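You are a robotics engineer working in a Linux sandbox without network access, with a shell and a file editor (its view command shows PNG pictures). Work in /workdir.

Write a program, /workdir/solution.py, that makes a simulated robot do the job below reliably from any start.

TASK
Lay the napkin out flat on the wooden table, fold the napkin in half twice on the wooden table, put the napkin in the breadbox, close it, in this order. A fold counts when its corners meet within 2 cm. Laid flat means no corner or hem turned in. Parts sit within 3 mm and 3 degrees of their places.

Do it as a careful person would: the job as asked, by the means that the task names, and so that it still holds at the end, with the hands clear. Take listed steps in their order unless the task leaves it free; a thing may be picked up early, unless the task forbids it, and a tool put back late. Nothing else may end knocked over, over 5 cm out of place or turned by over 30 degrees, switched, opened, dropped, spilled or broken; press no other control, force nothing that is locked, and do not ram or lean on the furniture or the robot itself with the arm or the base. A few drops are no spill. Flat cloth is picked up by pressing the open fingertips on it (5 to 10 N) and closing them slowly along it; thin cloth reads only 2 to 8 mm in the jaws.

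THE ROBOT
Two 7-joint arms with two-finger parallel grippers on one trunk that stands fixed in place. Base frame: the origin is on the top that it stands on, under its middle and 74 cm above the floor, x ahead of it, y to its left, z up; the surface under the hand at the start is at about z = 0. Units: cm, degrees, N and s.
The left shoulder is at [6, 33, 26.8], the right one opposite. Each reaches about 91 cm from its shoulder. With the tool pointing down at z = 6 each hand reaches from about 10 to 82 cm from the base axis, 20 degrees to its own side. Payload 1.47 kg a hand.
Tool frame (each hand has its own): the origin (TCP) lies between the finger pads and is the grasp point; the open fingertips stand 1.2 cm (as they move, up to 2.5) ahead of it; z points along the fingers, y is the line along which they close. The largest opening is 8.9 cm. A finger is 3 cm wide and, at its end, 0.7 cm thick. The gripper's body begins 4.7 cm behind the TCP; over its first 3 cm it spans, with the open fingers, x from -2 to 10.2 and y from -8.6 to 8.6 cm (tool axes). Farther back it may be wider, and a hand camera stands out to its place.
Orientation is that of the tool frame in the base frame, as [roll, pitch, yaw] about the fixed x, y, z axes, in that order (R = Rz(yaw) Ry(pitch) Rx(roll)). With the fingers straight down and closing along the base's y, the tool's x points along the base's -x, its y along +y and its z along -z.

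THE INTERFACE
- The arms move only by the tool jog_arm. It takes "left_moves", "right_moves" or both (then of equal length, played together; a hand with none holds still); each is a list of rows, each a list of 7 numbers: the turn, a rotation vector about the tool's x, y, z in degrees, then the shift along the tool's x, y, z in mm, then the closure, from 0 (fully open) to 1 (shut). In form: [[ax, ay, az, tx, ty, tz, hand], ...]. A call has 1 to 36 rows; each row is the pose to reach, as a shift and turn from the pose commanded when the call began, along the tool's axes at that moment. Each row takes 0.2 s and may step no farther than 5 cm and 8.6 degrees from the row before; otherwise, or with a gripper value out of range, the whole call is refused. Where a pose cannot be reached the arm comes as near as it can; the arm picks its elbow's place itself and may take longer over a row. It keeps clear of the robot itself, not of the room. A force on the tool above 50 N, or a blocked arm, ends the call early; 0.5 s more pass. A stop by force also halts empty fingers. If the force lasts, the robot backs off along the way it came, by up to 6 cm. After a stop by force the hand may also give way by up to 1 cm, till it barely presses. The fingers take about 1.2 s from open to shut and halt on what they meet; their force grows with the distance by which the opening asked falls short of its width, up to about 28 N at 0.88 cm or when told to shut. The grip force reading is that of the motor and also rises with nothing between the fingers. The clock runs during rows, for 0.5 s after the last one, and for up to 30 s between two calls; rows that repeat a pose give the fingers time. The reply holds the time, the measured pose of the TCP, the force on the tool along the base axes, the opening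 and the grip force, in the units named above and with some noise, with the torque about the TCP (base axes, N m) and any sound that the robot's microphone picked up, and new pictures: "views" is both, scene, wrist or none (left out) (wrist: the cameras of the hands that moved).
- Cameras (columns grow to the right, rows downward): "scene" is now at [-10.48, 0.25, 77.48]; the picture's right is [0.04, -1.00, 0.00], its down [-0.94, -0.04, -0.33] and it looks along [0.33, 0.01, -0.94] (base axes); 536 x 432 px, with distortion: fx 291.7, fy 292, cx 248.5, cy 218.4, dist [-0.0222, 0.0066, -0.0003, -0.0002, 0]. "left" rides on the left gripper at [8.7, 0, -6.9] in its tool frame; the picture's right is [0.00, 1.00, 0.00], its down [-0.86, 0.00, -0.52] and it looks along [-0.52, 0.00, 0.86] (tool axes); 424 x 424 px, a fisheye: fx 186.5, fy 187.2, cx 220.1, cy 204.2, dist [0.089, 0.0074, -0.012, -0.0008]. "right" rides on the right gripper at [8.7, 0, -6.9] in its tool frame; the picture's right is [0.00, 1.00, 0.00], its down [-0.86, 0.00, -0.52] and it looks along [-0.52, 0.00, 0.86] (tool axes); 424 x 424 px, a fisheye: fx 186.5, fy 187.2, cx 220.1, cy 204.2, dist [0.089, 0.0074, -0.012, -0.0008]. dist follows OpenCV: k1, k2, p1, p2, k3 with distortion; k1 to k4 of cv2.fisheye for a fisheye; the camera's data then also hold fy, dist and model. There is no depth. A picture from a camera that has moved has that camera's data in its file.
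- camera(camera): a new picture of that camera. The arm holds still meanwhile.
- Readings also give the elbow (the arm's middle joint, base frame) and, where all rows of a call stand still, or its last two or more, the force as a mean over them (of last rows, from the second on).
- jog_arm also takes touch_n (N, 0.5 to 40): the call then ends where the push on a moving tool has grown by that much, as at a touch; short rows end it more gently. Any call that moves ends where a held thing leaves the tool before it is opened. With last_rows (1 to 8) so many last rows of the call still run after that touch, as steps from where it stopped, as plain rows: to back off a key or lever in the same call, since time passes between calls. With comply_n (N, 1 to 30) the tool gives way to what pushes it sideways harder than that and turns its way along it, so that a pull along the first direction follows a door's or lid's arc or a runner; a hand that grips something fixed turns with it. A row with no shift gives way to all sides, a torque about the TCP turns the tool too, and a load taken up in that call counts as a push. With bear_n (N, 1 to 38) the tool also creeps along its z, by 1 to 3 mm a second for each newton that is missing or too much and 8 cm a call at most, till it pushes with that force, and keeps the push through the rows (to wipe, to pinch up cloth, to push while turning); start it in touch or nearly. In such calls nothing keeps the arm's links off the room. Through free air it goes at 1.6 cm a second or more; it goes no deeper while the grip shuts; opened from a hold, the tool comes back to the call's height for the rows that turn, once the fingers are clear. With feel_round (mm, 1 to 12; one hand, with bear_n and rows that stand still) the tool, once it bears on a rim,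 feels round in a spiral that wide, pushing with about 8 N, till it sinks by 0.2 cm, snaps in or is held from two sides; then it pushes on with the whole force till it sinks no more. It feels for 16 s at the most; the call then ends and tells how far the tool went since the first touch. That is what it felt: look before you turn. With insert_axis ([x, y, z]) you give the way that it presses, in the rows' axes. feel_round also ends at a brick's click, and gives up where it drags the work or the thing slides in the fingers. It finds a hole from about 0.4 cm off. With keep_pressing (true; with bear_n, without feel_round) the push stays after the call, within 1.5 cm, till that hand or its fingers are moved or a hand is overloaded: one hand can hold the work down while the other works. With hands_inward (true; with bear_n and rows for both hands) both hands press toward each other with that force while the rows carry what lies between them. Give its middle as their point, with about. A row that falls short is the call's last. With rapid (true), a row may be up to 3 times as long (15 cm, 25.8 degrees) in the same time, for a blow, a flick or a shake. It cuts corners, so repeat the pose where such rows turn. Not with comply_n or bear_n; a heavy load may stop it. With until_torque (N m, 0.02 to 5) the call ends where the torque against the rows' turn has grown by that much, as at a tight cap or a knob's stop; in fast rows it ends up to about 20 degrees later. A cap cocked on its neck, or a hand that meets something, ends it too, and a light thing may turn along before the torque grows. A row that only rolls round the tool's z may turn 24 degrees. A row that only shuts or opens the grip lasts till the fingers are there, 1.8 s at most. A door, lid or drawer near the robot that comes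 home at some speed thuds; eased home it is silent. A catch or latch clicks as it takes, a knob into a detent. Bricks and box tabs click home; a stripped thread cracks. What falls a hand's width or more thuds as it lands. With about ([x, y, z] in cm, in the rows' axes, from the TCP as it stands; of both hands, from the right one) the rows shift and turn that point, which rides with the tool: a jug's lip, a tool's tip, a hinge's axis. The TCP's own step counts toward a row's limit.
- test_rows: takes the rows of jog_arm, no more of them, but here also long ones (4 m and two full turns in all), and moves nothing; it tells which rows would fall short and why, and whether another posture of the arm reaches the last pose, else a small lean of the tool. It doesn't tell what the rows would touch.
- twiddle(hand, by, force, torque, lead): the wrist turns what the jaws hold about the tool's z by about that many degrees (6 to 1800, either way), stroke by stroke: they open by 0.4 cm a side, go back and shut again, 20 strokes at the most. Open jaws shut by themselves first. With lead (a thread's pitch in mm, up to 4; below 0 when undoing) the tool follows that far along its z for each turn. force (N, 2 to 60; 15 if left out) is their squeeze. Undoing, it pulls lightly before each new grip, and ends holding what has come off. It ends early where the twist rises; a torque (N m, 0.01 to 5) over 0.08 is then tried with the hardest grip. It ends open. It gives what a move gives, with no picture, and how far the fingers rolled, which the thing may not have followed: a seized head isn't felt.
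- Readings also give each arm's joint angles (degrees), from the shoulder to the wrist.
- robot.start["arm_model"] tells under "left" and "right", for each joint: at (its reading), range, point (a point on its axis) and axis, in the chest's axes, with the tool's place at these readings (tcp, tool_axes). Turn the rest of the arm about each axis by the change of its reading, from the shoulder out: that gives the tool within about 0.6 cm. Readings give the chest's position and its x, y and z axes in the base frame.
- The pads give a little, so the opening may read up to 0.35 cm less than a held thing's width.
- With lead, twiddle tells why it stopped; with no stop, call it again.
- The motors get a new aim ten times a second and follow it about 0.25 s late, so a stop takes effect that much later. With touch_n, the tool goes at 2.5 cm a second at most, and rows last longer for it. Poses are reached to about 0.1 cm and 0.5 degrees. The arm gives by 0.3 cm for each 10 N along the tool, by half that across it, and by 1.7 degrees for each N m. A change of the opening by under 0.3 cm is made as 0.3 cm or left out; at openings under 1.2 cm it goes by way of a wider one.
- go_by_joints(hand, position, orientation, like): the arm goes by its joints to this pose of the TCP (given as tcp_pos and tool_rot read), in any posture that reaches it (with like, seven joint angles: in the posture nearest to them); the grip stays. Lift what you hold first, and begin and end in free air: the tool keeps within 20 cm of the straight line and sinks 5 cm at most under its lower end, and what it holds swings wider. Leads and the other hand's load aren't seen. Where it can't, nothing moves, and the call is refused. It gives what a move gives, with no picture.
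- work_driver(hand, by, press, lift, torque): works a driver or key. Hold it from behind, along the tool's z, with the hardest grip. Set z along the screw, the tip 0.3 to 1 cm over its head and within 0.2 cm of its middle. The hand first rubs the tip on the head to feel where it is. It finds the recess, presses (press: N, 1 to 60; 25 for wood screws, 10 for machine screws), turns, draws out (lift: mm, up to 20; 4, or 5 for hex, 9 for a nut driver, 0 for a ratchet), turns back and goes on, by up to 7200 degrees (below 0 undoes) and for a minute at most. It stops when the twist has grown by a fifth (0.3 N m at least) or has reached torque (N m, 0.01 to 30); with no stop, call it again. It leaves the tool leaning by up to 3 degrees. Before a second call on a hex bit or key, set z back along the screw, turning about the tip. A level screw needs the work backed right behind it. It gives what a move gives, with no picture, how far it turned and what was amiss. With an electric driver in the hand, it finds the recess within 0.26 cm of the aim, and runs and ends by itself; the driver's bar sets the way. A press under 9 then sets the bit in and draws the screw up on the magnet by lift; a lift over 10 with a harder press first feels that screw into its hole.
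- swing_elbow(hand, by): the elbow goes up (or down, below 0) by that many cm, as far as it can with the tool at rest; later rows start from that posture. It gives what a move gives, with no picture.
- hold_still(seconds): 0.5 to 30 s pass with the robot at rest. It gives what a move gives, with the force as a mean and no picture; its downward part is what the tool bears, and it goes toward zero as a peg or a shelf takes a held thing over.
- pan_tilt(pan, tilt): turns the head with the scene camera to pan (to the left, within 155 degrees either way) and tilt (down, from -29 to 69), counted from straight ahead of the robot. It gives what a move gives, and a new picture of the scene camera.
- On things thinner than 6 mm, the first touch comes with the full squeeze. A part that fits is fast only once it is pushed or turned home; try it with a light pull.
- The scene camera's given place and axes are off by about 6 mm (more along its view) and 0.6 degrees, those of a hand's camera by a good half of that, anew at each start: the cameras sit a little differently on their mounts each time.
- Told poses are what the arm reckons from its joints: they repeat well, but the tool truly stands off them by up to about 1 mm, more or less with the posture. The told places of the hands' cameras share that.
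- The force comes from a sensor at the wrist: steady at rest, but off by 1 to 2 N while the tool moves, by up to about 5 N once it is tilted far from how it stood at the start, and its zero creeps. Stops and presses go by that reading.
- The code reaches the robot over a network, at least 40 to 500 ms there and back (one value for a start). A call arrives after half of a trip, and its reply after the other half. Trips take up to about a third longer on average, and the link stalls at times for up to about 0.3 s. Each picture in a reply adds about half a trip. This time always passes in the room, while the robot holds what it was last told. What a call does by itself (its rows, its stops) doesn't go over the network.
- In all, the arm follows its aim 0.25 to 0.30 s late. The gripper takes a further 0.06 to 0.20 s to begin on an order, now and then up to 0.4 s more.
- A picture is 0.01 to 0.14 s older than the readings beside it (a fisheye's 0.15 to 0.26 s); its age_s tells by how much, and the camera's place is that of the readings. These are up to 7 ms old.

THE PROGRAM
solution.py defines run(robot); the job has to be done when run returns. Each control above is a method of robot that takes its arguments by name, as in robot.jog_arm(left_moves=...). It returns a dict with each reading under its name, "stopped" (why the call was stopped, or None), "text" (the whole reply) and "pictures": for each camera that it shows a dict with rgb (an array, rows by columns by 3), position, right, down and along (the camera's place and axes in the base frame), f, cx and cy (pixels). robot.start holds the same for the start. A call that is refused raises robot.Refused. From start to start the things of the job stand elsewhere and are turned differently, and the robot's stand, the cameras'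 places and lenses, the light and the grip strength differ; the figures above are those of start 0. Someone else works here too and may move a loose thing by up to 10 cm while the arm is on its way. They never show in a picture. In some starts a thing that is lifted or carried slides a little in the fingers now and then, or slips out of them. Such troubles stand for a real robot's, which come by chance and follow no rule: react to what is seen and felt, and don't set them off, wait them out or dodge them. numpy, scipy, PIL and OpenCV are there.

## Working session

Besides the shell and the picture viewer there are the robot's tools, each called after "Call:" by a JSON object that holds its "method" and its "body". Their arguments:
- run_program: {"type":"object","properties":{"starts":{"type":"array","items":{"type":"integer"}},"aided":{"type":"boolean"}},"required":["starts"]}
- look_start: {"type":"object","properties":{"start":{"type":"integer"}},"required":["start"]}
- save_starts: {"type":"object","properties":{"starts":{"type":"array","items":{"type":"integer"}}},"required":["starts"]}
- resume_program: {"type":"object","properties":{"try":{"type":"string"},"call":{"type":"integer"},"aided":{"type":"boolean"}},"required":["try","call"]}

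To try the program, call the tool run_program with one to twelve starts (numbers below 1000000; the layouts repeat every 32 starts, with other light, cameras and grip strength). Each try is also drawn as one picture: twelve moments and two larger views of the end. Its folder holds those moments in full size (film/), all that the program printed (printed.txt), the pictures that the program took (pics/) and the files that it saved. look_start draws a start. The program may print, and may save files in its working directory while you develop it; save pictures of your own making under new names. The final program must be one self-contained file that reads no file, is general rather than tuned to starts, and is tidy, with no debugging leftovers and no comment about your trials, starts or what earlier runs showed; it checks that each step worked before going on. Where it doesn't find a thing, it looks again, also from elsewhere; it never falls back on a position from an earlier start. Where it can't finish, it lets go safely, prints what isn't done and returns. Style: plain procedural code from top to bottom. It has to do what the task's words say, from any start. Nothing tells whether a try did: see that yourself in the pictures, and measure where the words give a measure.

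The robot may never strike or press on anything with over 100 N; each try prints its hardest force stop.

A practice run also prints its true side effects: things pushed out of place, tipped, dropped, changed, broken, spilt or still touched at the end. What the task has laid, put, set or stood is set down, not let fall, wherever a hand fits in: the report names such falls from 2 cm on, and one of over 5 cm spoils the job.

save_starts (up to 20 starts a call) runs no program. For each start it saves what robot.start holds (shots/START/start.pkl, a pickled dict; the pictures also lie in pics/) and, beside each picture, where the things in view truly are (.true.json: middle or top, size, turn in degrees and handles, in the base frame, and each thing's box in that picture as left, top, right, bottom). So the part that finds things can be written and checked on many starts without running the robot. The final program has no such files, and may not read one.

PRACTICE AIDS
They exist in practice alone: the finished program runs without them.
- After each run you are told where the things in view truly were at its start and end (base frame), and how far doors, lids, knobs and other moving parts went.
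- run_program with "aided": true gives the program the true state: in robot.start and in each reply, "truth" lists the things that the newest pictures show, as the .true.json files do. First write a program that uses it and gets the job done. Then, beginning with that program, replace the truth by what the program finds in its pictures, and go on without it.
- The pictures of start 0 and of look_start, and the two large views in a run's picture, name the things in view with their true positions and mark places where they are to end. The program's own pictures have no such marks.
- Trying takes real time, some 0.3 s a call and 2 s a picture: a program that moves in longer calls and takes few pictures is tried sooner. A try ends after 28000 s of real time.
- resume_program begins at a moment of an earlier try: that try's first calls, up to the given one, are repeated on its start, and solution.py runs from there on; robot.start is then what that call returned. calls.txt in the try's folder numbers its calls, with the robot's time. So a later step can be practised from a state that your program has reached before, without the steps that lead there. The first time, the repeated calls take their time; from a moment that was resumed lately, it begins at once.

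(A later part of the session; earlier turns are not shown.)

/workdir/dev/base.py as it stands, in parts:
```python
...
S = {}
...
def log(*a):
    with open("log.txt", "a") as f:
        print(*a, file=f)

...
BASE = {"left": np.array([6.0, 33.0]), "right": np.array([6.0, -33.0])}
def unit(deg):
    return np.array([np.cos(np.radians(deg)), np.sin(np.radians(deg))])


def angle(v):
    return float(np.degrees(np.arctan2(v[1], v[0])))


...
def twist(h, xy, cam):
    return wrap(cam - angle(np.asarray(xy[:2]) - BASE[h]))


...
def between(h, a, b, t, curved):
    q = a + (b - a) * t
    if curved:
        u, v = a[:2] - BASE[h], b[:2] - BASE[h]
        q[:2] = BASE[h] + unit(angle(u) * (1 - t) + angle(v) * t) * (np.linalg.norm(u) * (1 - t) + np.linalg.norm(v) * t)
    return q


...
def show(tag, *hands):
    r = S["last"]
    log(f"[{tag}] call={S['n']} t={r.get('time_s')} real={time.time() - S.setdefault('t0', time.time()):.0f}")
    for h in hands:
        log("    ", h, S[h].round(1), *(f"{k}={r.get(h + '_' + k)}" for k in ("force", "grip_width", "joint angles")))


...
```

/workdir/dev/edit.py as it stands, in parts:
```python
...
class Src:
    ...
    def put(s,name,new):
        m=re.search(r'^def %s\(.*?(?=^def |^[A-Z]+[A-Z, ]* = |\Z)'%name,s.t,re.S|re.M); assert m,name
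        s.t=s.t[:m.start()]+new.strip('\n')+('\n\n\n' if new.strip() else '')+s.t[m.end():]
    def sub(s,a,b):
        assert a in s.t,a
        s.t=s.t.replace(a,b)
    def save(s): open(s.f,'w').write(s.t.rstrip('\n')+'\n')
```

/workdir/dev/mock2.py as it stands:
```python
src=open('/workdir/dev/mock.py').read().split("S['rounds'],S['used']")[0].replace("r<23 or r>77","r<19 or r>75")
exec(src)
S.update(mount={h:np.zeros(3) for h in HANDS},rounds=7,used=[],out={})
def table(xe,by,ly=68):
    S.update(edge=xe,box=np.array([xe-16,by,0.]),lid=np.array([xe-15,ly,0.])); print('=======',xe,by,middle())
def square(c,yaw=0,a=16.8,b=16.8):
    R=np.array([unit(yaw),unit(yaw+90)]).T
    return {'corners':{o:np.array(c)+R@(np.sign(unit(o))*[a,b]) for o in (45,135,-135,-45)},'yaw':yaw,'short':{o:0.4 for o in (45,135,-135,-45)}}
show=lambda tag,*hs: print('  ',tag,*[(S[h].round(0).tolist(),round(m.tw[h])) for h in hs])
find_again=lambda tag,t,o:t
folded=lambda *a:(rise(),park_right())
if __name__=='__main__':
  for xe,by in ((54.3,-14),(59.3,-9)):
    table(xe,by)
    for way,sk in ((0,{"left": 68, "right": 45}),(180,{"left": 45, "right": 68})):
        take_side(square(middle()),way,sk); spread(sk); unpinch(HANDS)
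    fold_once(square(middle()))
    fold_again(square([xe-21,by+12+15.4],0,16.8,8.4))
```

```bash
cd /workdir; python dev/stg.py /tmp/u.png 'u\d+' 24 1.1 7 runs/034_start{0,2,5,8,9,17}; python dev/stg.py /tmp/k.png 'kite' 24 1.1 8 runs/034_start{0,2,5,8,9,17}
```

```text
(no output)
```

View /tmp/u.png

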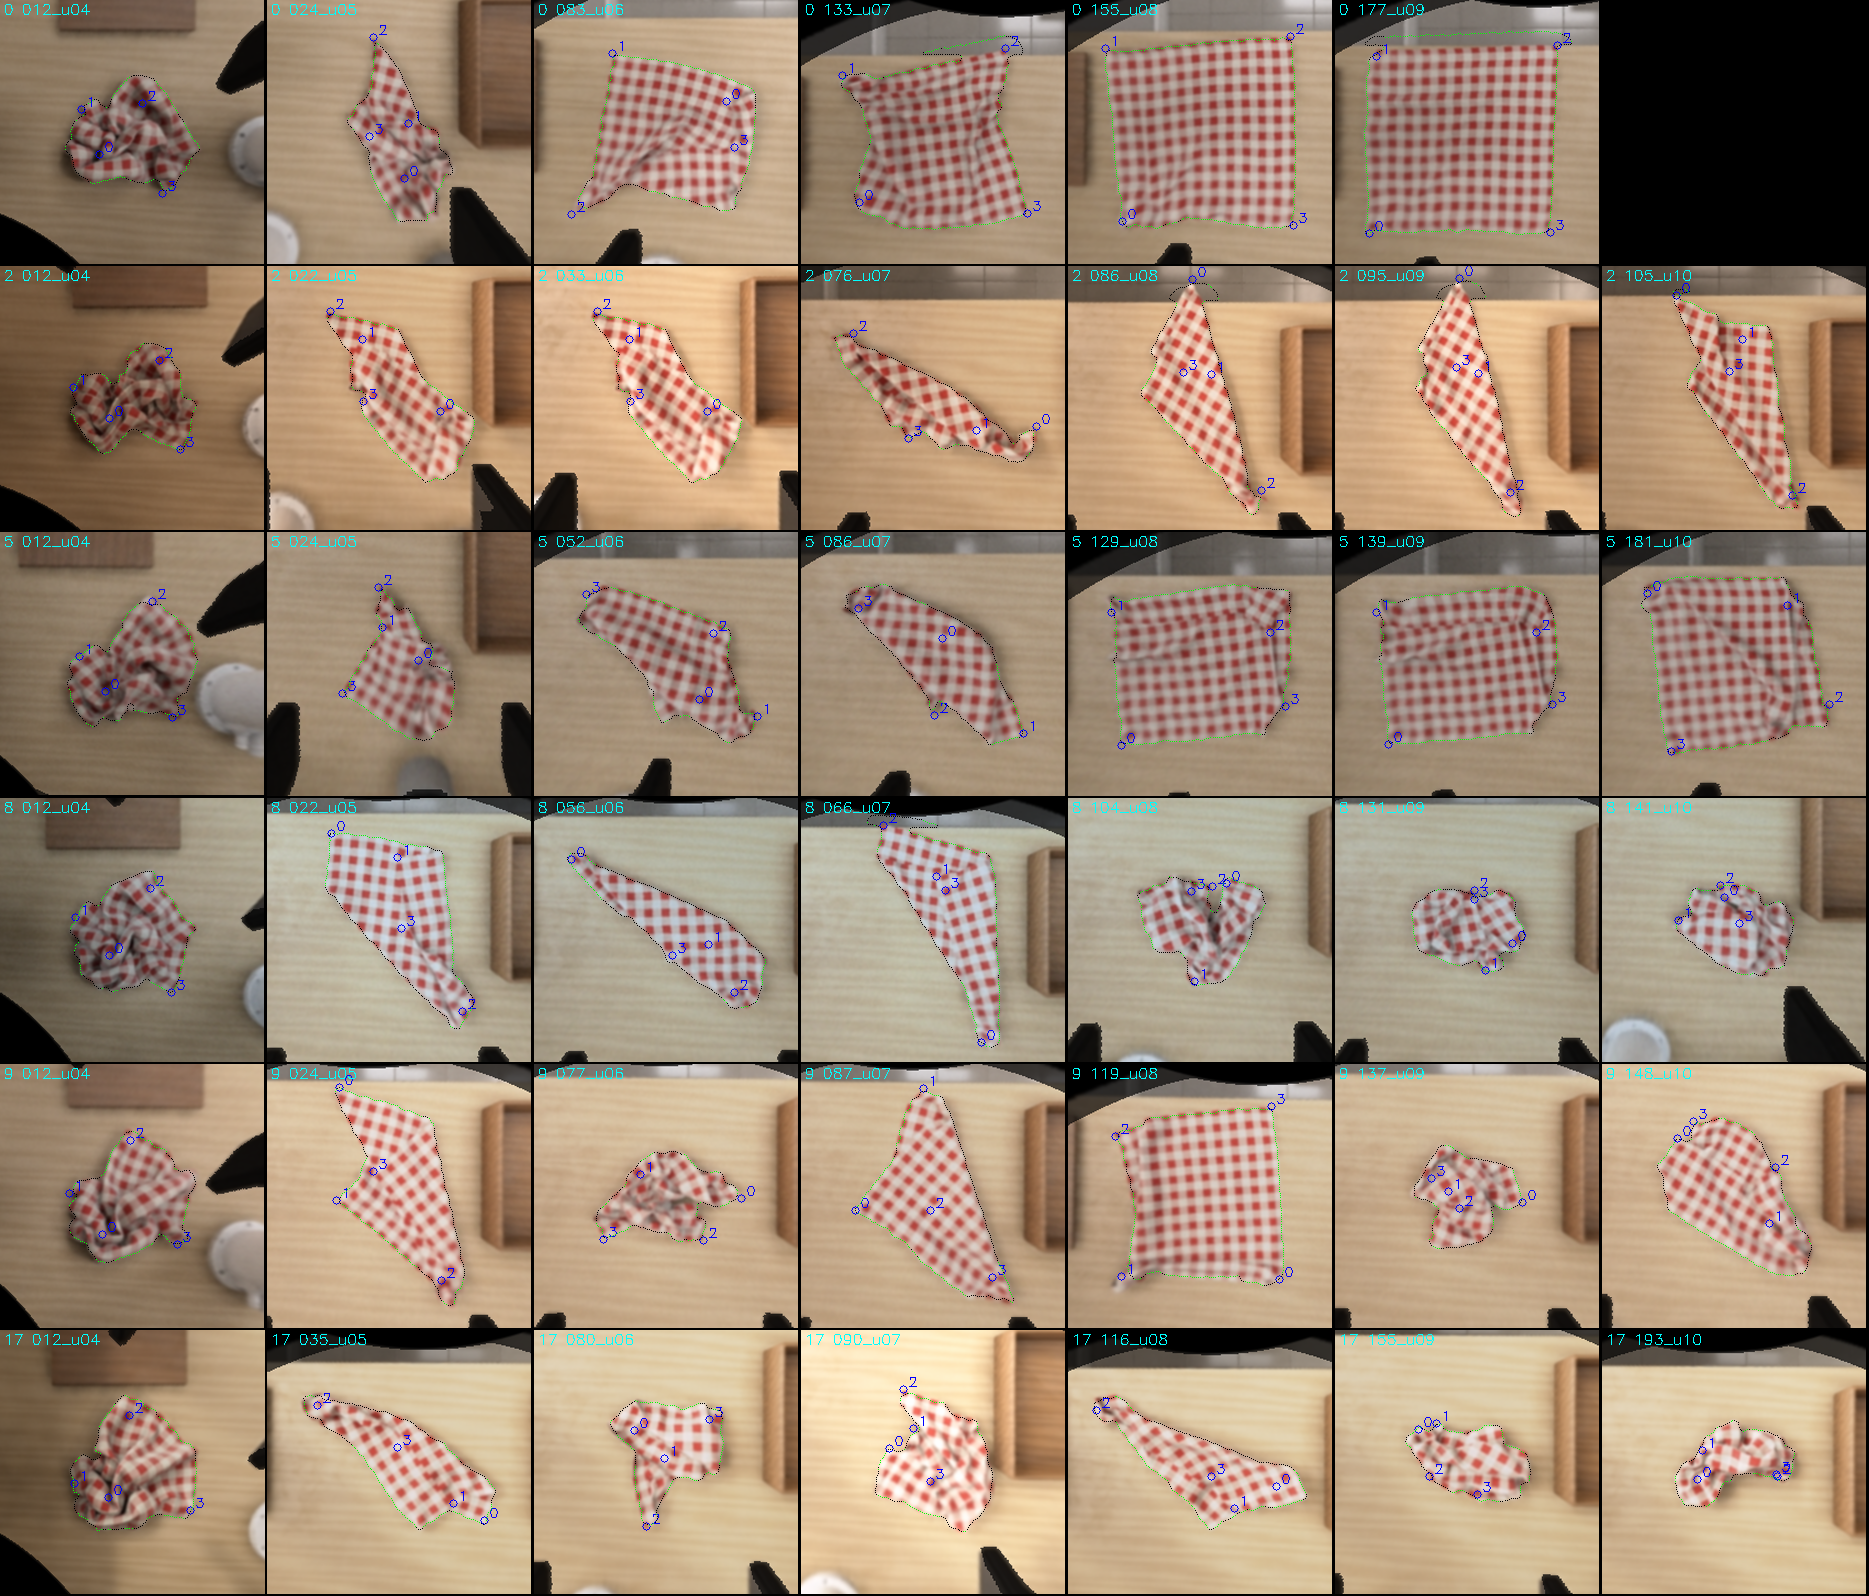

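View /tmp/k.png

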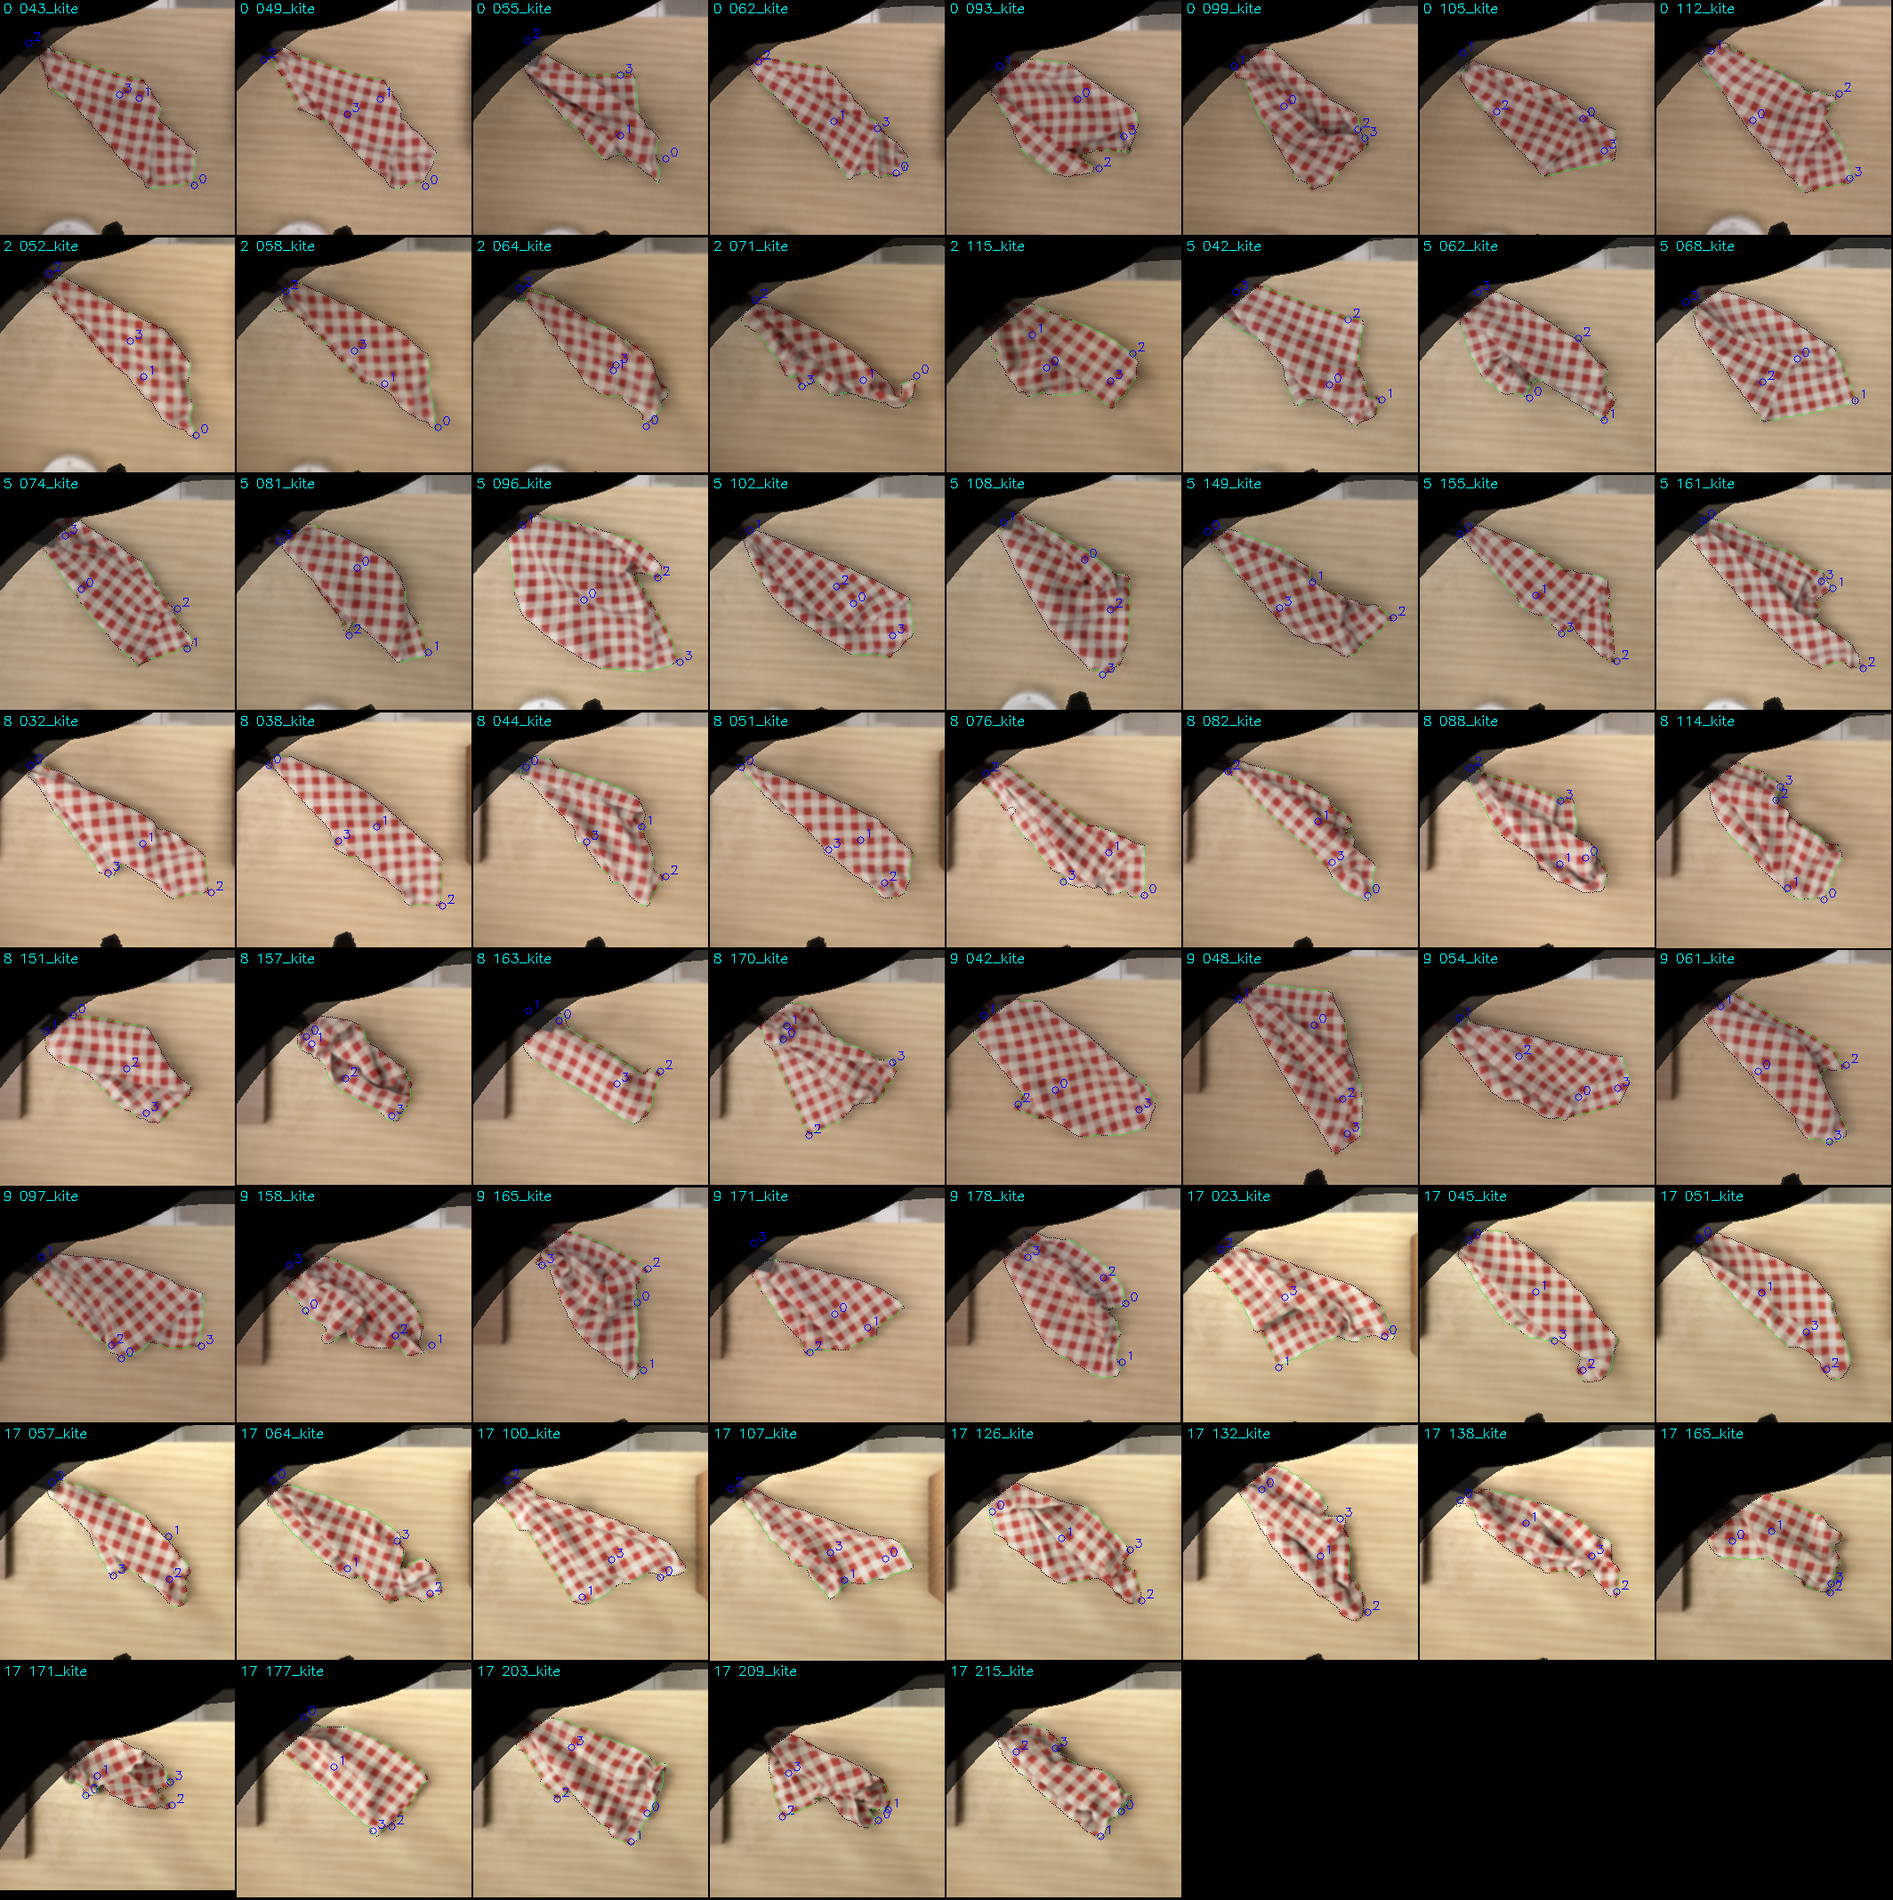

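```bash
cd /workdir/runs; grep -h -A4 "STOPPED.*blocked" 034_start{8,9,17}/log.txt | cut -c1-420 | head -40
```

```text
   STOPPED: stopped in row 19 (left hand): the arm was blocked (upper arm on something outside); the commanded pose is now the measured one ('left', array([ 28.,  39.,  35., -45.,   0.,   1.]), [-12.79, 39.68, 48.91], [15.1, -51.8, -17.6, 134.2, -12.6, 96.2, -42.6]) ('right', array([28., 17., 35., 26.,  0., -2.]), [14.51, -23.6, 53.71], [31.4, 17.0, 43.7, 80.2, -11.1, 85.5, 48.6])
[lost] call=94 t=232.1 real=1527
     left [ 28.   39.3  35.3 -45.2   0.2   1.2] force=[-0.1, 0.4, -0.3] grip_width=0.0 joint angles=[15.1, -51.8, -17.6, 134.2, -12.6, 96.2, -42.6]
     right [27.5 17.5 35.3 25.6  0.1 -2. ] force=[0.1, 0.6, 0.4] grip_width=0.24 joint angles=[31.4, 17.0, 43.7, 80.2, -11.1, 85.5, 48.6]
   TROUBLE: the napkin was lost or a hand was stopped
--
   STOPPED: stopped in row 20 (left hand): the arm was blocked (upper arm on something outside); the commanded pose is now the measured one ('left', array([ 28.,  41.,  35., -44.,  -0.,   0.]), [-13.2, 36.5, 49.3], [6.6, -50.7, -14.3, 134.5, -11.0, 95.0, -48.1]) ('right', array([28., 17., 35., 25.,  0.,  1.]), [15.12, -22.9, 53.3], [32.5, 18.9, 43.0, 77.8, -12.5, 88.9, 49.2])
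[lost] call=120 t=286.5 real=1949
     left [ 27.7  40.5  35.3 -44.5  -0.1   0.1] force=[-0.4, 0.5, -0.3] grip_width=0.16 joint angles=[6.6, -50.7, -14.3, 134.5, -11.0, 95.0, -48.1]
     right [28.  16.9 35.  25.1  0.4  0.5] force=[0.2, 0.4, 0.5] grip_width=0.2 joint angles=[32.5, 18.9, 43.0, 77.8, -12.5, 88.9, 49.2]
   TROUBLE: the napkin was lost or a hand was stopped
--
   STOPPED: stopped in row 26 (left hand): the arm was blocked (forearm on something outside); the commanded pose is now the measured one ('left', array([ 28.,  39.,  36., -45.,  -0.,  -0.]), [-12.7, 30.01, 49.8], [-9.9, -49.7, -2.8, 135.2, -2.3, 94.3, -56.9]) ('right', array([28., 16., 35., 25.,  0.,  0.]), [12.11, -23.49, 54.29], [46.9, 12.7, 22.5, 82.1, -4.4, 86.6, 44.3])
[lost] call=176 t=424.8 real=2901
     left [ 27.6  38.8  35.5 -44.9  -0.1  -0.3] force=[-0.7, 0.0, -0.6] grip_width=0.24 joint angles=[-9.9, -49.7, -2.8, 135.2, -2.3, 94.3, -56.9]
     right [27.5 15.8 35.  24.9  0.5  0.1] force=[0.3, 0.5, 0.5] grip_width=0.44 joint angles=[46.9, 12.7, 22.5, 82.1, -4.4, 86.6, 44.3]
   TROUBLE: the napkin was lost or a hand was stopped
--
   STOPPED: stopped in row 25 (left hand): the arm was blocked (upper arm on something outside); the commanded pose is now the measured one ('left', array([ 28.,  40.,  35., -44.,  -0.,  -1.]), [-12.39, 43.8, 47.59], [25.1, -55.1, -21.9, 134.2, -18.6, 98.3, -35.1]) ('right', array([27., 16., 35., 40.,  0.,  0.]), [12.79, -23.99, 54.3], [37.8, 13.2, 34.2, 83.0, -7.2, 86.3, 31.7])
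[lost] call=67 t=173.7 real=1038
     left [ 27.9  39.8  35.2 -44.4  -0.1  -0.6] force=[-0.2, -0.2, -0.3] grip_width=0.2 joint angles=[25.1, -55.1, -21.9, 134.2, -18.6, 98.3, -35.1]
     right [26.9 15.8 35.  40.   0.2  0.2] force=[0.1, 0.2, 0.1] grip_width=0.17 joint angles=[37.8, 13.2, 34.2, 83.0, -7.2, 86.3, 31.7]
   TROUBLE: the napkin was lost or a hand was stopped
--
   STOPPED: stopped in row 11 (left hand): the arm was blocked (forearm on something outside); the commanded pose is now the measured one ('right', array([ 32., -22.,  20., -45.,   0.,  -0.]), [-6.49, -37.19, 53.5], [19.8, -36.5, 3.0, 153.5, 2.4, 62.8, 65.9])
[u08] call=119 t=288.6 real=1733
     napkin [[27.2, 10.4, 0.1], [27.7, 39.1, 0.2], [53.2, 40.2, 0.8], [58.6, 11.9, 0.1]] 0.7 3.4 apart [25.5 28.7 28.8 31.4 39.6 41.2]
   rect {45: [55.9, 39.3], 135: [27.6, 37.0], -135: [27.1, 9.4], -45: [58.4, 11.6]} yaw 4 sides [28.3 27.6 31.4 27.8] short [ 1.1 -0.2  0.9  0.5] area 813 dent 1.6
   hem? [26.1 12.4] [57.9 11.8] 31.8 0.95 1.1
--
   STOPPED: stopped in row 23 (left hand): the arm was blocked (upper arm on something outside); the commanded pose is now the measured one ('left', array([ 28.,  37.,  35., -45.,   0.,  -0.]), [-13.3, 33.32, 49.4], [-0.7, -50.6, -6.0, 135.9, -4.7, 94.7, -49.8]) ('right', array([27., 12., 35., 45.,  0.,  0.]), [10.31, -26.9, 55.59], [29.3, 5.1, 38.2, 91.7, -2.9, 84.6, 22.8])
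[lost] call=127 t=311.0 real=1843
     left [ 27.5  37.5  35.1 -45.    0.1  -0.1] force=[-0.4, 0.0, 0.0] grip_width=0.23 joint angles=[-0.7, -50.6, -6.0, 135.9, -4.7, 94.7, -49.8]
     right [26.6 12.2 35.1 44.9  0.4  0.1] force=[0.5, 0.1, 0.0] grip_width=0.2 joint angles=[29.3, 5.1, 38.2, 91.7, -2.9, 84.6, 22.8]
   TROUBLE: the napkin was lost or a hand was stopped
--
   STOPPED: stopped in row 26 (left hand): the arm was blocked (upper arm on something outside); the commanded pose is now the measured one ('left', array([ 28.,  39.,  35., -45.,   0.,  -0.]), [-12.79, 39.8, 48.9], [15.5, -51.7, -16.4, 134.4, -13.1, 96.3, -40.7]) ('right', array([27., 16., 35., 40., -0.,  0.]), [11.8, -23.49, 54.41], [48.9, 12.2, 21.3, 82.7, -4.6, 86.0, 30.2])
[lost] call=184 t=464.2 real=2639
     left [ 28.   38.9  35.3 -44.5   0.3  -0.3] force=[-0.5, 0.1, -0.2] grip_width=0.23 joint angles=[15.5, -51.7, -16.4, 134.4, -13.1, 96.3, -40.7]
     right [26.9 16.  35.  39.9 -0.1  0.2] force=[0.6, 0.0, 0.3] grip_width=0.23 joint angles=[48.9, 12.2, 21.3, 82.7, -4.6, 86.0, 30.2]
```

```bash
cd /workdir/runs; for s in 0 5 17; do echo == $s; grep -B7 -A7 "came up empty" 034_start$s/log.txt | grep -v "rect\|hem?\|SHORT" | cut -c1-170 | sed 's/joint angles.*//; s/apart.*//' ; done; grep -h -A2 "^\[hang" 034_start{0,5}/log.txt | cut -c1-200; cat ../dev/tools.py
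```

```text
== 0
     tail r right corner 2 [ 6.6 30.6] width 4.84
[u09] call=177 t=392.9 real=2348
     napkin [[20.9, 49.2, 0.5], [53.0, 48.0, 0.1], [55.0, 15.1, 0.1], [21.1, 16.4, 0.1]] 0.95 1.1 
[pinch] call=182 t=408.1 real=2380
     left [ 50.4  46.1   2.6 -45.4  -0.6  -0.1] force=[0.6, 0.8, 5.7] grip_width=0.2 
     right [51.1 18.5  2.6 44.3 -0.2 -0.2] force=[1.1, -1.7, 7.3] grip_width=0.0 
   TROUBLE: a pinch came up empty
[last] call=187 t=419.2 real=2407
     napkin [[20.9, 49.2, 0.5], [51.9, 46.8, 0.1], [54.4, 15.7, 0.4], [21.5, 16.0, 0.1]] 0.94 1.2 
== 5
     napkin [[29.6, 20.1, 0.2], [26.5, 9.4, 0.1], [42.9, 16.3, 0.1], [48.6, 39.3, 0.3]] 0.38 4.4 
   side? [25.4 27. ] far 25.3 runs 5 4 bend 101 score -0.54 True
   side? [25.4 27. ] far 25.3 runs 4 5 bend 101 score 0.79 True
   side? [42.4 13.2] far 26.2 runs 22 9 bend 91 score 1.74 True
   side? [42.4 13.2] far 26.2 runs 9 22 bend 91 score 0.13 True
[pinch] call=46 t=91.9 real=547
     right [42.1 17.5  2.6  9.1 -0.1 -0.1] force=[0.6, -0.8, 5.5] grip_width=0.0 
   TROUBLE: a pinch came up empty
[u06] call=52 t=101.3 real=575
     napkin [[29.6, 20.0, 0.2], [26.5, 9.4, 0.1], [41.7, 17.4, 0.1], [48.7, 40.6, 0.1]] 0.37 4.0 
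-> open from [44.2 42.4] 91 True
[pinch] call=56 t=110.0 real=614
     left [44.5 37.7  2.7  1.6 -0.3 -0.2] force=[0.2, 1.5, 6.7] grip_width=0.2 
     napkin [[29.8, 20.3, 0.3], [26.5, 9.7, 0.1], [42.0, 17.3, 0.1], [47.4, 39.6, 0.1]] 0.36 4.0 
--
-> spread ({'right': (array([52.35351351, 13.20323364]), 307.70747134639697), 'left': (array([51.37585983, 46.5002099 ]), 50.60242101553793)}, 1)
[pinch] call=134 t=283.7 real=1770
     right [49.6 16.9  2.6 37.6 -0.1  0.1] force=[0.8, -2.0, 7.1] grip_width=0.2 
     left [ 48.6  42.8   2.7 -39.2  -0.3  -0.2] force=[1.2, 1.3, 6.2] grip_width=0.0 
   TROUBLE: a pinch came up empty
[u09] call=139 t=292.4 real=1802
     napkin [[24.5, 44.4, 0.2], [48.4, 46.5, 0.1], [44.8, 17.5, 0.6], [31.7, 14.5, 0.1]] 0.68 2.2 
-> open from [24.7 44.6] 134 True
[pinch] call=143 t=301.2 real=1831
--
-> spread ({'right': (array([25.87622404, 12.60366039]), 240.8313450185346), 'left': (array([21.10530678, 41.87934114]), 143.15756190721072)}, -1)
[pinch] call=186 t=391.3 real=2406
     right [ 28.2  16.8   2.6 -29.4  -0.1  -0.3] force=[-0.7, -1.3, 5.5] grip_width=0.0 
     left [24.9 39.   2.8 53.2  6.3  9. ] force=[-0.9, 1.3, 5.4] grip_width=0.2 
   TROUBLE: a pinch came up empty
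   TROUBLE: the napkin would not lie flat
[last] call=192 t=400.8 real=2433
     napkin [[50.5, 45.4, 0.1], [48.1, 19.9, 0.1], [30.3, 14.1, 0.9], [23.6, 38.9, 0.1]] 0.7 3.0 
== 17
     napkin [[38.3, 11.8, 1.1], [33.9, 20.2, 0.6], [52.7, 43.5, 0.1], [39.6, 23.0, 0.1]] 0.3 3.5 
   side? [30.2 22.9] far 29.2 runs 5 8 bend 94 score -0.04 True
   side? [30.2 22.9] far 29.2 runs 8 5 bend 94 score 1.42 True
   side? [33.2 15.8] far 32.5 runs 9 7 bend 37 score -0.52 True
   side? [33.2 15.8] far 32.5 runs 7 9 bend 37 score 0.17 True
[pinch] call=111 t=281.4 real=1826
     right [34.4 23.1  2.7 90.1 -0.3 -0.4] force=[-1.3, -1.0, 7.2] grip_width=0.0 
   TROUBLE: a pinch came up empty
[u08] call=116 t=291.9 real=1860
     napkin [[38.4, 11.8, 1.1], [34.5, 19.5, 0.4], [52.2, 44.6, 0.1], [40.2, 23.6, 0.1]] 0.31 3.7 
-> open from [36.2  5.9] -116 True
[pinch] call=120 t=301.3 real=1899
     left [ 38.4   9.9   2.8 -25.3  -0.2   0.5] force=[-1.2, -1.2, 6.8] grip_width=0.72 
[hang] call=68 t=168.7 real=1096
     left [57.4 45.1 36.  45.3 -0.4 -0.1] force=[-0.5, 0.3, -0.5] grip_width=0.2 joint angles=[-2.9, 10.7, -11.9, 82.4, 2.2, 86.8, 30.6]
     right [ 57.5  20.3  35.4 140.2 -21.1 -22.1] force=[-0.2, 0.1, -0.2] grip_width=0.25 joint angles=[19.8, 39.3, 45.3, 62.1, -34.0, 58.4, -79.5]
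--
[hang] call=118 t=289.0 real=1889
     left [ 20.3  45.2  35.9 -45.2  -0.2  -0.1] force=[-0.3, -0.2, -0.8] grip_width=0.2 joint angles=[6.8, -63.7, -20.0, 135.7, -18.6, 105.6, -52.8]
     right [20.7 20.8 35.6 40.1  0.4  0.5] force=[-0.3, 0.2, -0.2] grip_width=0.2 joint angles=[59.5, 18.8, 19.9, 72.7, -6.1, 90.0, 38.4]
--
[hang] call=141 t=330.1 real=2069
     left [57.5 43.7 35.5 44.9  0.4  0.2] force=[-0.4, 0.0, -1.0] grip_width=0.28 joint angles=[1.9, 10.8, -15.8, 83.2, 3.1, 86.8, 31.1]
     right [ 57.4  21.7  35.5 -45.2 -23.3 -24.6] force=[-0.3, -0.2, -0.1] grip_width=0.2 joint angles=[37.9, 32.5, 13.6, 66.1, -10.3, 48.3, 97.0]
--
[hang] call=163 t=372.3 real=2241
     left [ 20.3  46.4  35.7 -44.9   0.1  -0.1] force=[-0.2, 0.2, -0.6] grip_width=0.2 joint angles=[-8.4, -58.8, -16.1, 136.1, -14.1, 101.4, -64.7]
     right [20.4 19.6 35.4 44.9  0.5  0.8] force=[-0.1, -0.2, -0.7] grip_width=0.17 joint angles=[62.2, 15.8, 15.5, 76.6, -3.9, 89.0, 32.4]
--
[hang] call=114 t=252.1 real=1607
     left [  19.8   44.    36.1 -127.4   -0.1   -0.1] force=[-0.1, 0.4, -0.1] grip_width=0.2 joint angles=[15.1, -67.3, -20.6, 135.7, -20.2, 109.0, -127.5]
     right [21.  21.  35.5 24.9 -0.2  0.6] force=[0.0, -0.3, -0.1] grip_width=0.2 joint angles=[50.3, 21.1, 33.0, 71.8, -11.6, 90.8, 56.5]
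--
[hang] call=167 t=361.6 real=2259
     left [ 19.7  44.1  36.  -45.2   0.    0.3] force=[0.0, 0.0, 0.0] grip_width=0.16 joint angles=[-0.2, -63.1, -16.3, 136.7, -14.7, 105.0, -56.8]
     right [21.2 20.9 35.6 25.   0.  -0. ] force=[-0.1, 0.3, 0.3] grip_width=0.2 joint angles=[48.9, 20.8, 34.1, 72.5, -11.5, 90.1, 56.3]
import json,pickle,glob,os
exec(open('/workdir/dev/base.py').read()); exec(open('/workdir/dev/vis.py').read()); exec(open('/workdir/dev/vbox.py').read())
def load(f):
    f=f.replace('.png','').replace('.json','')
    p=json.load(open(f+'.json'))
    for k in('position','right','down','along','dist'): p[k]=np.array(p[k],float)
    p['rgb']=cv2.imread(f+'.png')[...,::-1].copy(); return p
def save(f,im): cv2.imwrite(f,np.ascontiguousarray(im[...,::-1]) if im.ndim==3 else im)
def grid(ims,cols):
    H=max(a.shape[0] for a in ims);W=max(a.shape[1] for a in ims)
    ims=[np.pad(a,((0,H-a.shape[0]+2),(0,W-a.shape[1]+2),(0,0))) for a in ims]
    while len(ims)%cols: ims.append(np.zeros_like(ims[0]))
    return np.vstack([np.hstack(ims[i:i+cols]) for i in range(0,len(ims),cols)])
def draw(view,mask,pts=(),pad=6,scale=2,centre=None,half=None,label=''):
    im=np.clip(view['rgb'],0,255).astype(np.uint8); im[~view['ok']]//=3
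    o=outline(mask)
    if centre is None:
        if len(o)==0: return np.zeros((50,50,3),np.uint8)
        centre=(o.max(0)+o.min(0))/2; half=half or (o.max(0)-o.min(0)).max()/2+pad
    a=to_px(np.array(centre)+half).astype(int).clip(0); b=to_px(np.array(centre)-half).astype(int)
    im=cv2.resize(im[a[1]:b[1],a[0]:b[0]],None,fx=scale,fy=scale,interpolation=cv2.INTER_CUBIC)
    f=lambda p:tuple(((to_px(p)-a+0.5)*scale-0.5).round().astype(int).tolist())
    for p in o[::2]: cv2.circle(im,f(p),0,(0,255,0),-1)
    for p,txt,col in pts:
        cv2.circle(im,f(p),4,col,1); cv2.putText(im,txt,tuple(np.add(f(p),(5,-3)).tolist()),0,0.45,col,1)
    cv2.putText(im,label,(3,14),0,0.5,(0,255,255),1)
    return im
```

```bash
cd /workdir/runs; sed -n 178,186p 034_start0/calls.txt | cut -c1-400; grep -l "moment" 0*/log.txt 0*/printed.txt 2>/dev/null | head; grep -h "moment" 00*/printed.txt 00*/log.txt 2>/dev/null | head -20 | cut -c1-250; nproc; which gcc cc g++ clang; python -c "import numba" ; python -c "import mujoco"
```

```text
178 396.6 s jog_arm
179 399.9 s jog_arm
180 401.7 s jog_arm
181 405.1 s jog_arm
182 408.1 s jog_arm
183 410.1 s jog_arm
184 412.4 s jog_arm
185 416.4 s jog_arm
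186 419.2 s jog_arm
013_start0/log.txt
013_start1/log.txt
013_start13/log.txt
013_start16/log.txt
013_start22/log.txt
013_start25/log.txt
013_start28/log.txt
013_start29/log.txt
013_start4/log.txt
013_start5/log.txt
left_moment: [-0.02, 0.0, 0.0]
right_moment: [0.0, 0.0, 0.0]
left_moment: [0.03, 0.04, 0.0]
right_moment: [0.01, 0.01, -0.01]
left_moment: [0.04, 0.06, -0.01]
right_moment: [0.0, 0.01, 0.0]
2which: no gcc in (/usr/local/sbin:/usr/local/bin:/usr/sbin:/usr/bin:/sbin:/bin)
which: no cc in (/usr/local/sbin:/usr/local/bin:/usr/sbin:/usr/bin:/sbin:/bin)
which: no g++ in (/usr/local/sbin:/usr/local/bin:/usr/sbin:/usr/bin:/sbin:/bin)
which: no clang in (/usr/local/sbin:/usr/local/bin:/usr/sbin:/usr/bin:/sbin:/bin)
Traceback (most recent call last):
  File "<string>", line 1, in <module>
    import numba
ModuleNotFoundError: No module named 'numba'
```

```bash
cd /workdir/runs; grep -l "moment" 0*/log.txt | cut -d_ -f1 | uniq -c; grep -h -A2 "^\[pinch" 013_start{0,1,13}/log.txt | cut -c1-250 | head -24; python - <<'E'
import re,glob,numpy as np
for f in sorted(glob.glob('034_start*/log.txt'))+sorted(glob.glob('03[123]_start*/log.txt')):
    L=open(f).read().split('\n'); out=[]
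    for i,l in enumerate(L):
        if l.startswith('[pinch'):
            for m in L[i+1:i+3]:
                g=re.match(r'\s+(left|right) \[(.*?)\] force=\[(.*?)\] grip_width=([\d.]+)',m)
                if g:
                    p=np.array(g[2].split(),float); c=np.radians(p[3]); n=np.array([-np.sin(c),np.cos(c)])
                    out.append(f"{g[1][0]}{p[4:]@n:+.1f}/{g[3].split(',')[2].strip()}/{g[4]}")
    print(f,' '.join(out))
E
```

```text
     12 013
034_start0/log.txt l-0.6/6.8/0.36 l-0.1/5.7/0.25 r+0.2/6.6/0.31 l-0.7/6.6/0.2 r+0.1/7.9/0.2 r-0.1/6.3/0.25 l-0.2/7.4/0.31 r-0.1/6.3/0.17 l-0.1/7.1/0.2 l-0.5/5.7/0.2 r-0.0/7.3/0.0
034_start17/log.txt l-0.2/12.0/0.35 l+0.2/6.5/0.15 r-0.3/6.4/0.6 l-0.4/5.2/0.33 l-0.1/7.6/0.68 r+0.3/7.2/0.0 l+0.4/6.8/0.72 r-0.4/7.1/0.6 l-0.3/7.1/0.35 r-0.3/6.4/0.15 l+0.2/7.1/0.28 r-0.3/8.0/1.0
034_start2/log.txt l-0.3/7.3/0.84 l-0.2/8.4/0.17 l-0.2/6.8/0.77 l+0.3/6.1/0.66 l+0.0/8.8/0.49 l-0.4/7.2/0.21 r-0.1/7.3/0.38
034_start5/log.txt l+0.4/5.4/0.32 l+0.0/2.3/0.2 r-0.1/5.5/0.0 l-0.2/6.7/0.2 l-0.1/5.4/0.2 r-0.3/6.3/0.28 r+0.1/7.1/0.2 l-0.3/6.2/0.0 l-0.1/13.2/0.16 r-0.2/6.2/0.2 r-0.3/5.5/0.0 l+0.3/5.4/0.2
034_start8/log.txt l-0.1/5.2/0.32 l-0.2/6.3/0.16 l+0.2/6.8/0.28 l-0.2/5.9/0.28 r-0.2/6.4/0.32 l-0.3/6.7/0.2 r-0.4/8.0/0.28 l-0.1/5.3/0.36 l-0.5/8.8/0.36 r+0.1/7.5/0.44
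034_start9/log.txt l-0.2/6.0/0.36 l+0.0/5.8/0.23 r-0.4/7.4/0.17 l+0.4/7.2/0.33 l-0.2/6.3/0.23 r+0.3/7.1/0.23 r-0.4/7.3/0.2 l-0.4/7.4/0.23 l+0.5/9.6/0.26 l-0.4/6.5/0.23 r+0.0/6.4/0.23
031_start0/log.txt l+0.3/6.1/0.17 r+0.1/7.6/0.2 l-0.1/5.4/0.25 r-0.6/6.2/0.25 l-0.3/7.6/0.17 r+0.5/7.0/0.2
032_start0/log.txt l-0.3/5.6/0.17 r+0.3/6.9/0.2
033_start0/log.txt l-0.6/7.5/0.28 r+0.0/6.8/0.25 l+0.5/5.7/0.39 r-0.5/6.1/0.28
```

```bash
cd /workdir/dev && cp main.py main_v4.py && cp base.py base_v4.py && cat edit.py && cat mock3.py && python - <<'E'
from edit import Src
s=Src('base.py')
s.put('route','''def off_the_wall(h, q):
    """Leans the hand away from its base where the elbow would else swing back to the wall behind the table."""
    out = q[:2] - BASE[h]
    more = np.arange(0.0, 40.0)
    c, s = unit(-q[4:] @ unit(angle(out)) - more)
    wr, wz = np.linalg.norm(out) - 24.7 * s - 7.6 * c, q[2] + 24.7 * c - 7.6 * s - 26.8
    d = np.clip(np.hypot(wr, wz), 14, 64.5)
    elbow = 29.8 * np.sin(np.arctan2(wr, wz) - np.arccos((29.8**2 + d * d - 35.1**2) / (2 * 29.8 * d)))
    behind = elbow * max(0.1, unit(max(0, abs(angle(out)) - 25))[0])
    return q + np.r_[0, 0, 0, 0, unit(angle(out)) * np.interp(S.get("edge", 60) - 75, np.maximum.accumulate(behind), more)]


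def route(goals, step=4.0, turn=7.5, curved=False):
    """Rows through each hand's poses, played together, none longer than step or turning more than turn."""
    goals = {h: (g if isinstance(g, list) else [g]) for h, g in goals.items()}
    paths = {h: [S[h]] for h in goals}
    for k in range(max(len(g) for g in goals.values())):
        fine = {}
        for h, g in goals.items():
            q = g[min(k, len(g) - 1)].copy()
            q[3] = angle(q[:2] - BASE[h]) + twist(h, q, q[3])
            fine[h] = np.array([paths[h][-1]] + [off_the_wall(h, between(h, paths[h][-1], q, t, curved)) for t in np.arange(1, 21) / 20])
        steps = np.diff(list(fine.values()), axis=1)
        cost = np.maximum(np.linalg.norm(steps[..., :3], axis=2) / step, np.linalg.norm(steps[..., 3:], axis=2) / turn).max(0)
        cost = np.r_[0, np.cumsum(cost + 1e-6)]
        for h in goals:
            paths[h] += [np.array([np.interp(c, cost, col) for col in fine[h].T]) for c in np.linspace(0, cost[-1], int(cost[-1] + 1.99999) + (cost[-1] < 1e-3))[1:]]
    return {h: p[1:] for h, p in paths.items()}
''')
s.sub('int(cost[-1] + 1.99999) + (cost[-1] < 1e-3)','int(cost[-1]) + 2')
s.sub('''for k in ("force", "grip_width", "joint angles")''','''for k in ("force", "moment", "grip_width", "elbow")''')
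s.save()
E
```

```text
import re
class Src:
    def __init__(s,f): s.f=f; s.t=open(f).read()
    def put(s,name,new):
        m=re.search(r'^def %s\(.*?(?=^def |^[A-Z]+[A-Z, ]* = |\Z)'%name,s.t,re.S|re.M); assert m,name
        s.t=s.t[:m.start()]+new.strip('\n')+('\n\n\n' if new.strip() else '')+s.t[m.end():]
    def sub(s,a,b):
        assert a in s.t,a
        s.t=s.t.replace(a,b)
    def save(s): open(s.f,'w').write(s.t.rstrip('\n')+'\n')
exec(open('/workdir/dev/mock2.py').read().split("if __name__")[0])
S.update(skew=62,slant=25,skew2=15)
L=lambda f: pickle.load(open(sorted(glob.glob('/workdir/runs/'+f))[0],'rb'))
for f in sorted(glob.glob('/workdir/runs/0[13][0-4]_start*/k*_zone.pkl')):
    d=pickle.load(open(f,'rb'))
    if d['hands']['left'][1]<10 and d['truth']:
        b=d['truth']['breadbox']['centre']; v=top_view(d['pic'],0)
        print(f[14:], round(far_edge(v,b[1]+17,b[1]+42)-0.8-b[0]-16,1),end='; ')
for s in (0,8,9):
    d=L(f'014_start{s}/k*_u14.pkl'); b=d['truth']['breadbox']['centre']; table(b[0]+16,b[1])
    v=top_view(d['pic'],0.4); sv=survey(v,cloth_mask(v)); t=best_tip(sv); print(t); drape(*t[:2]); show('end','left')
    d=L(f'014_start{s}/k*_u15.pkl'); m.pic=d['pic']; v=top_view(d['pic'],0.4); sv=survey(v,cloth_mask(v)); print(best_tip(sv))
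    open_from(np.array([S['edge']-5,zone()[0]+33]),42)
    for side,o in ((1,-25),(-1,190)):
        pinch({'left':(np.array([S['edge']-5,zone()[0]+33]),42,-48)}); trail(0); tip=S['left'][:2]+30*unit(232+20*side); out=232+20*side+25*side
        pinch({'right':(tip,out,cam_for('right',tip,out))}); spread(side,{'left':45,'right':65},24)
for f in ('031_start0/k*_u02.pkl','030_start8/k*_u07.pkl','014_start9/k*_u17.pkl'):
    d=L(f); b=d['truth']['breadbox']['centre']; table(b[0]+16,b[1]); v=top_view(d['pic'],0.4); sv=survey(v,cloth_mask(v)); hem=best_hem(sv); print(hem)
    pinch({h: (*grip, cam_for(h, *grip)) for h, grip in hem[0].items()}); spread(hem[1], dict.fromkeys(HANDS, S["skew"]))
fold_once(square(middle())); press_out(square(middle()),[135,-45])
```

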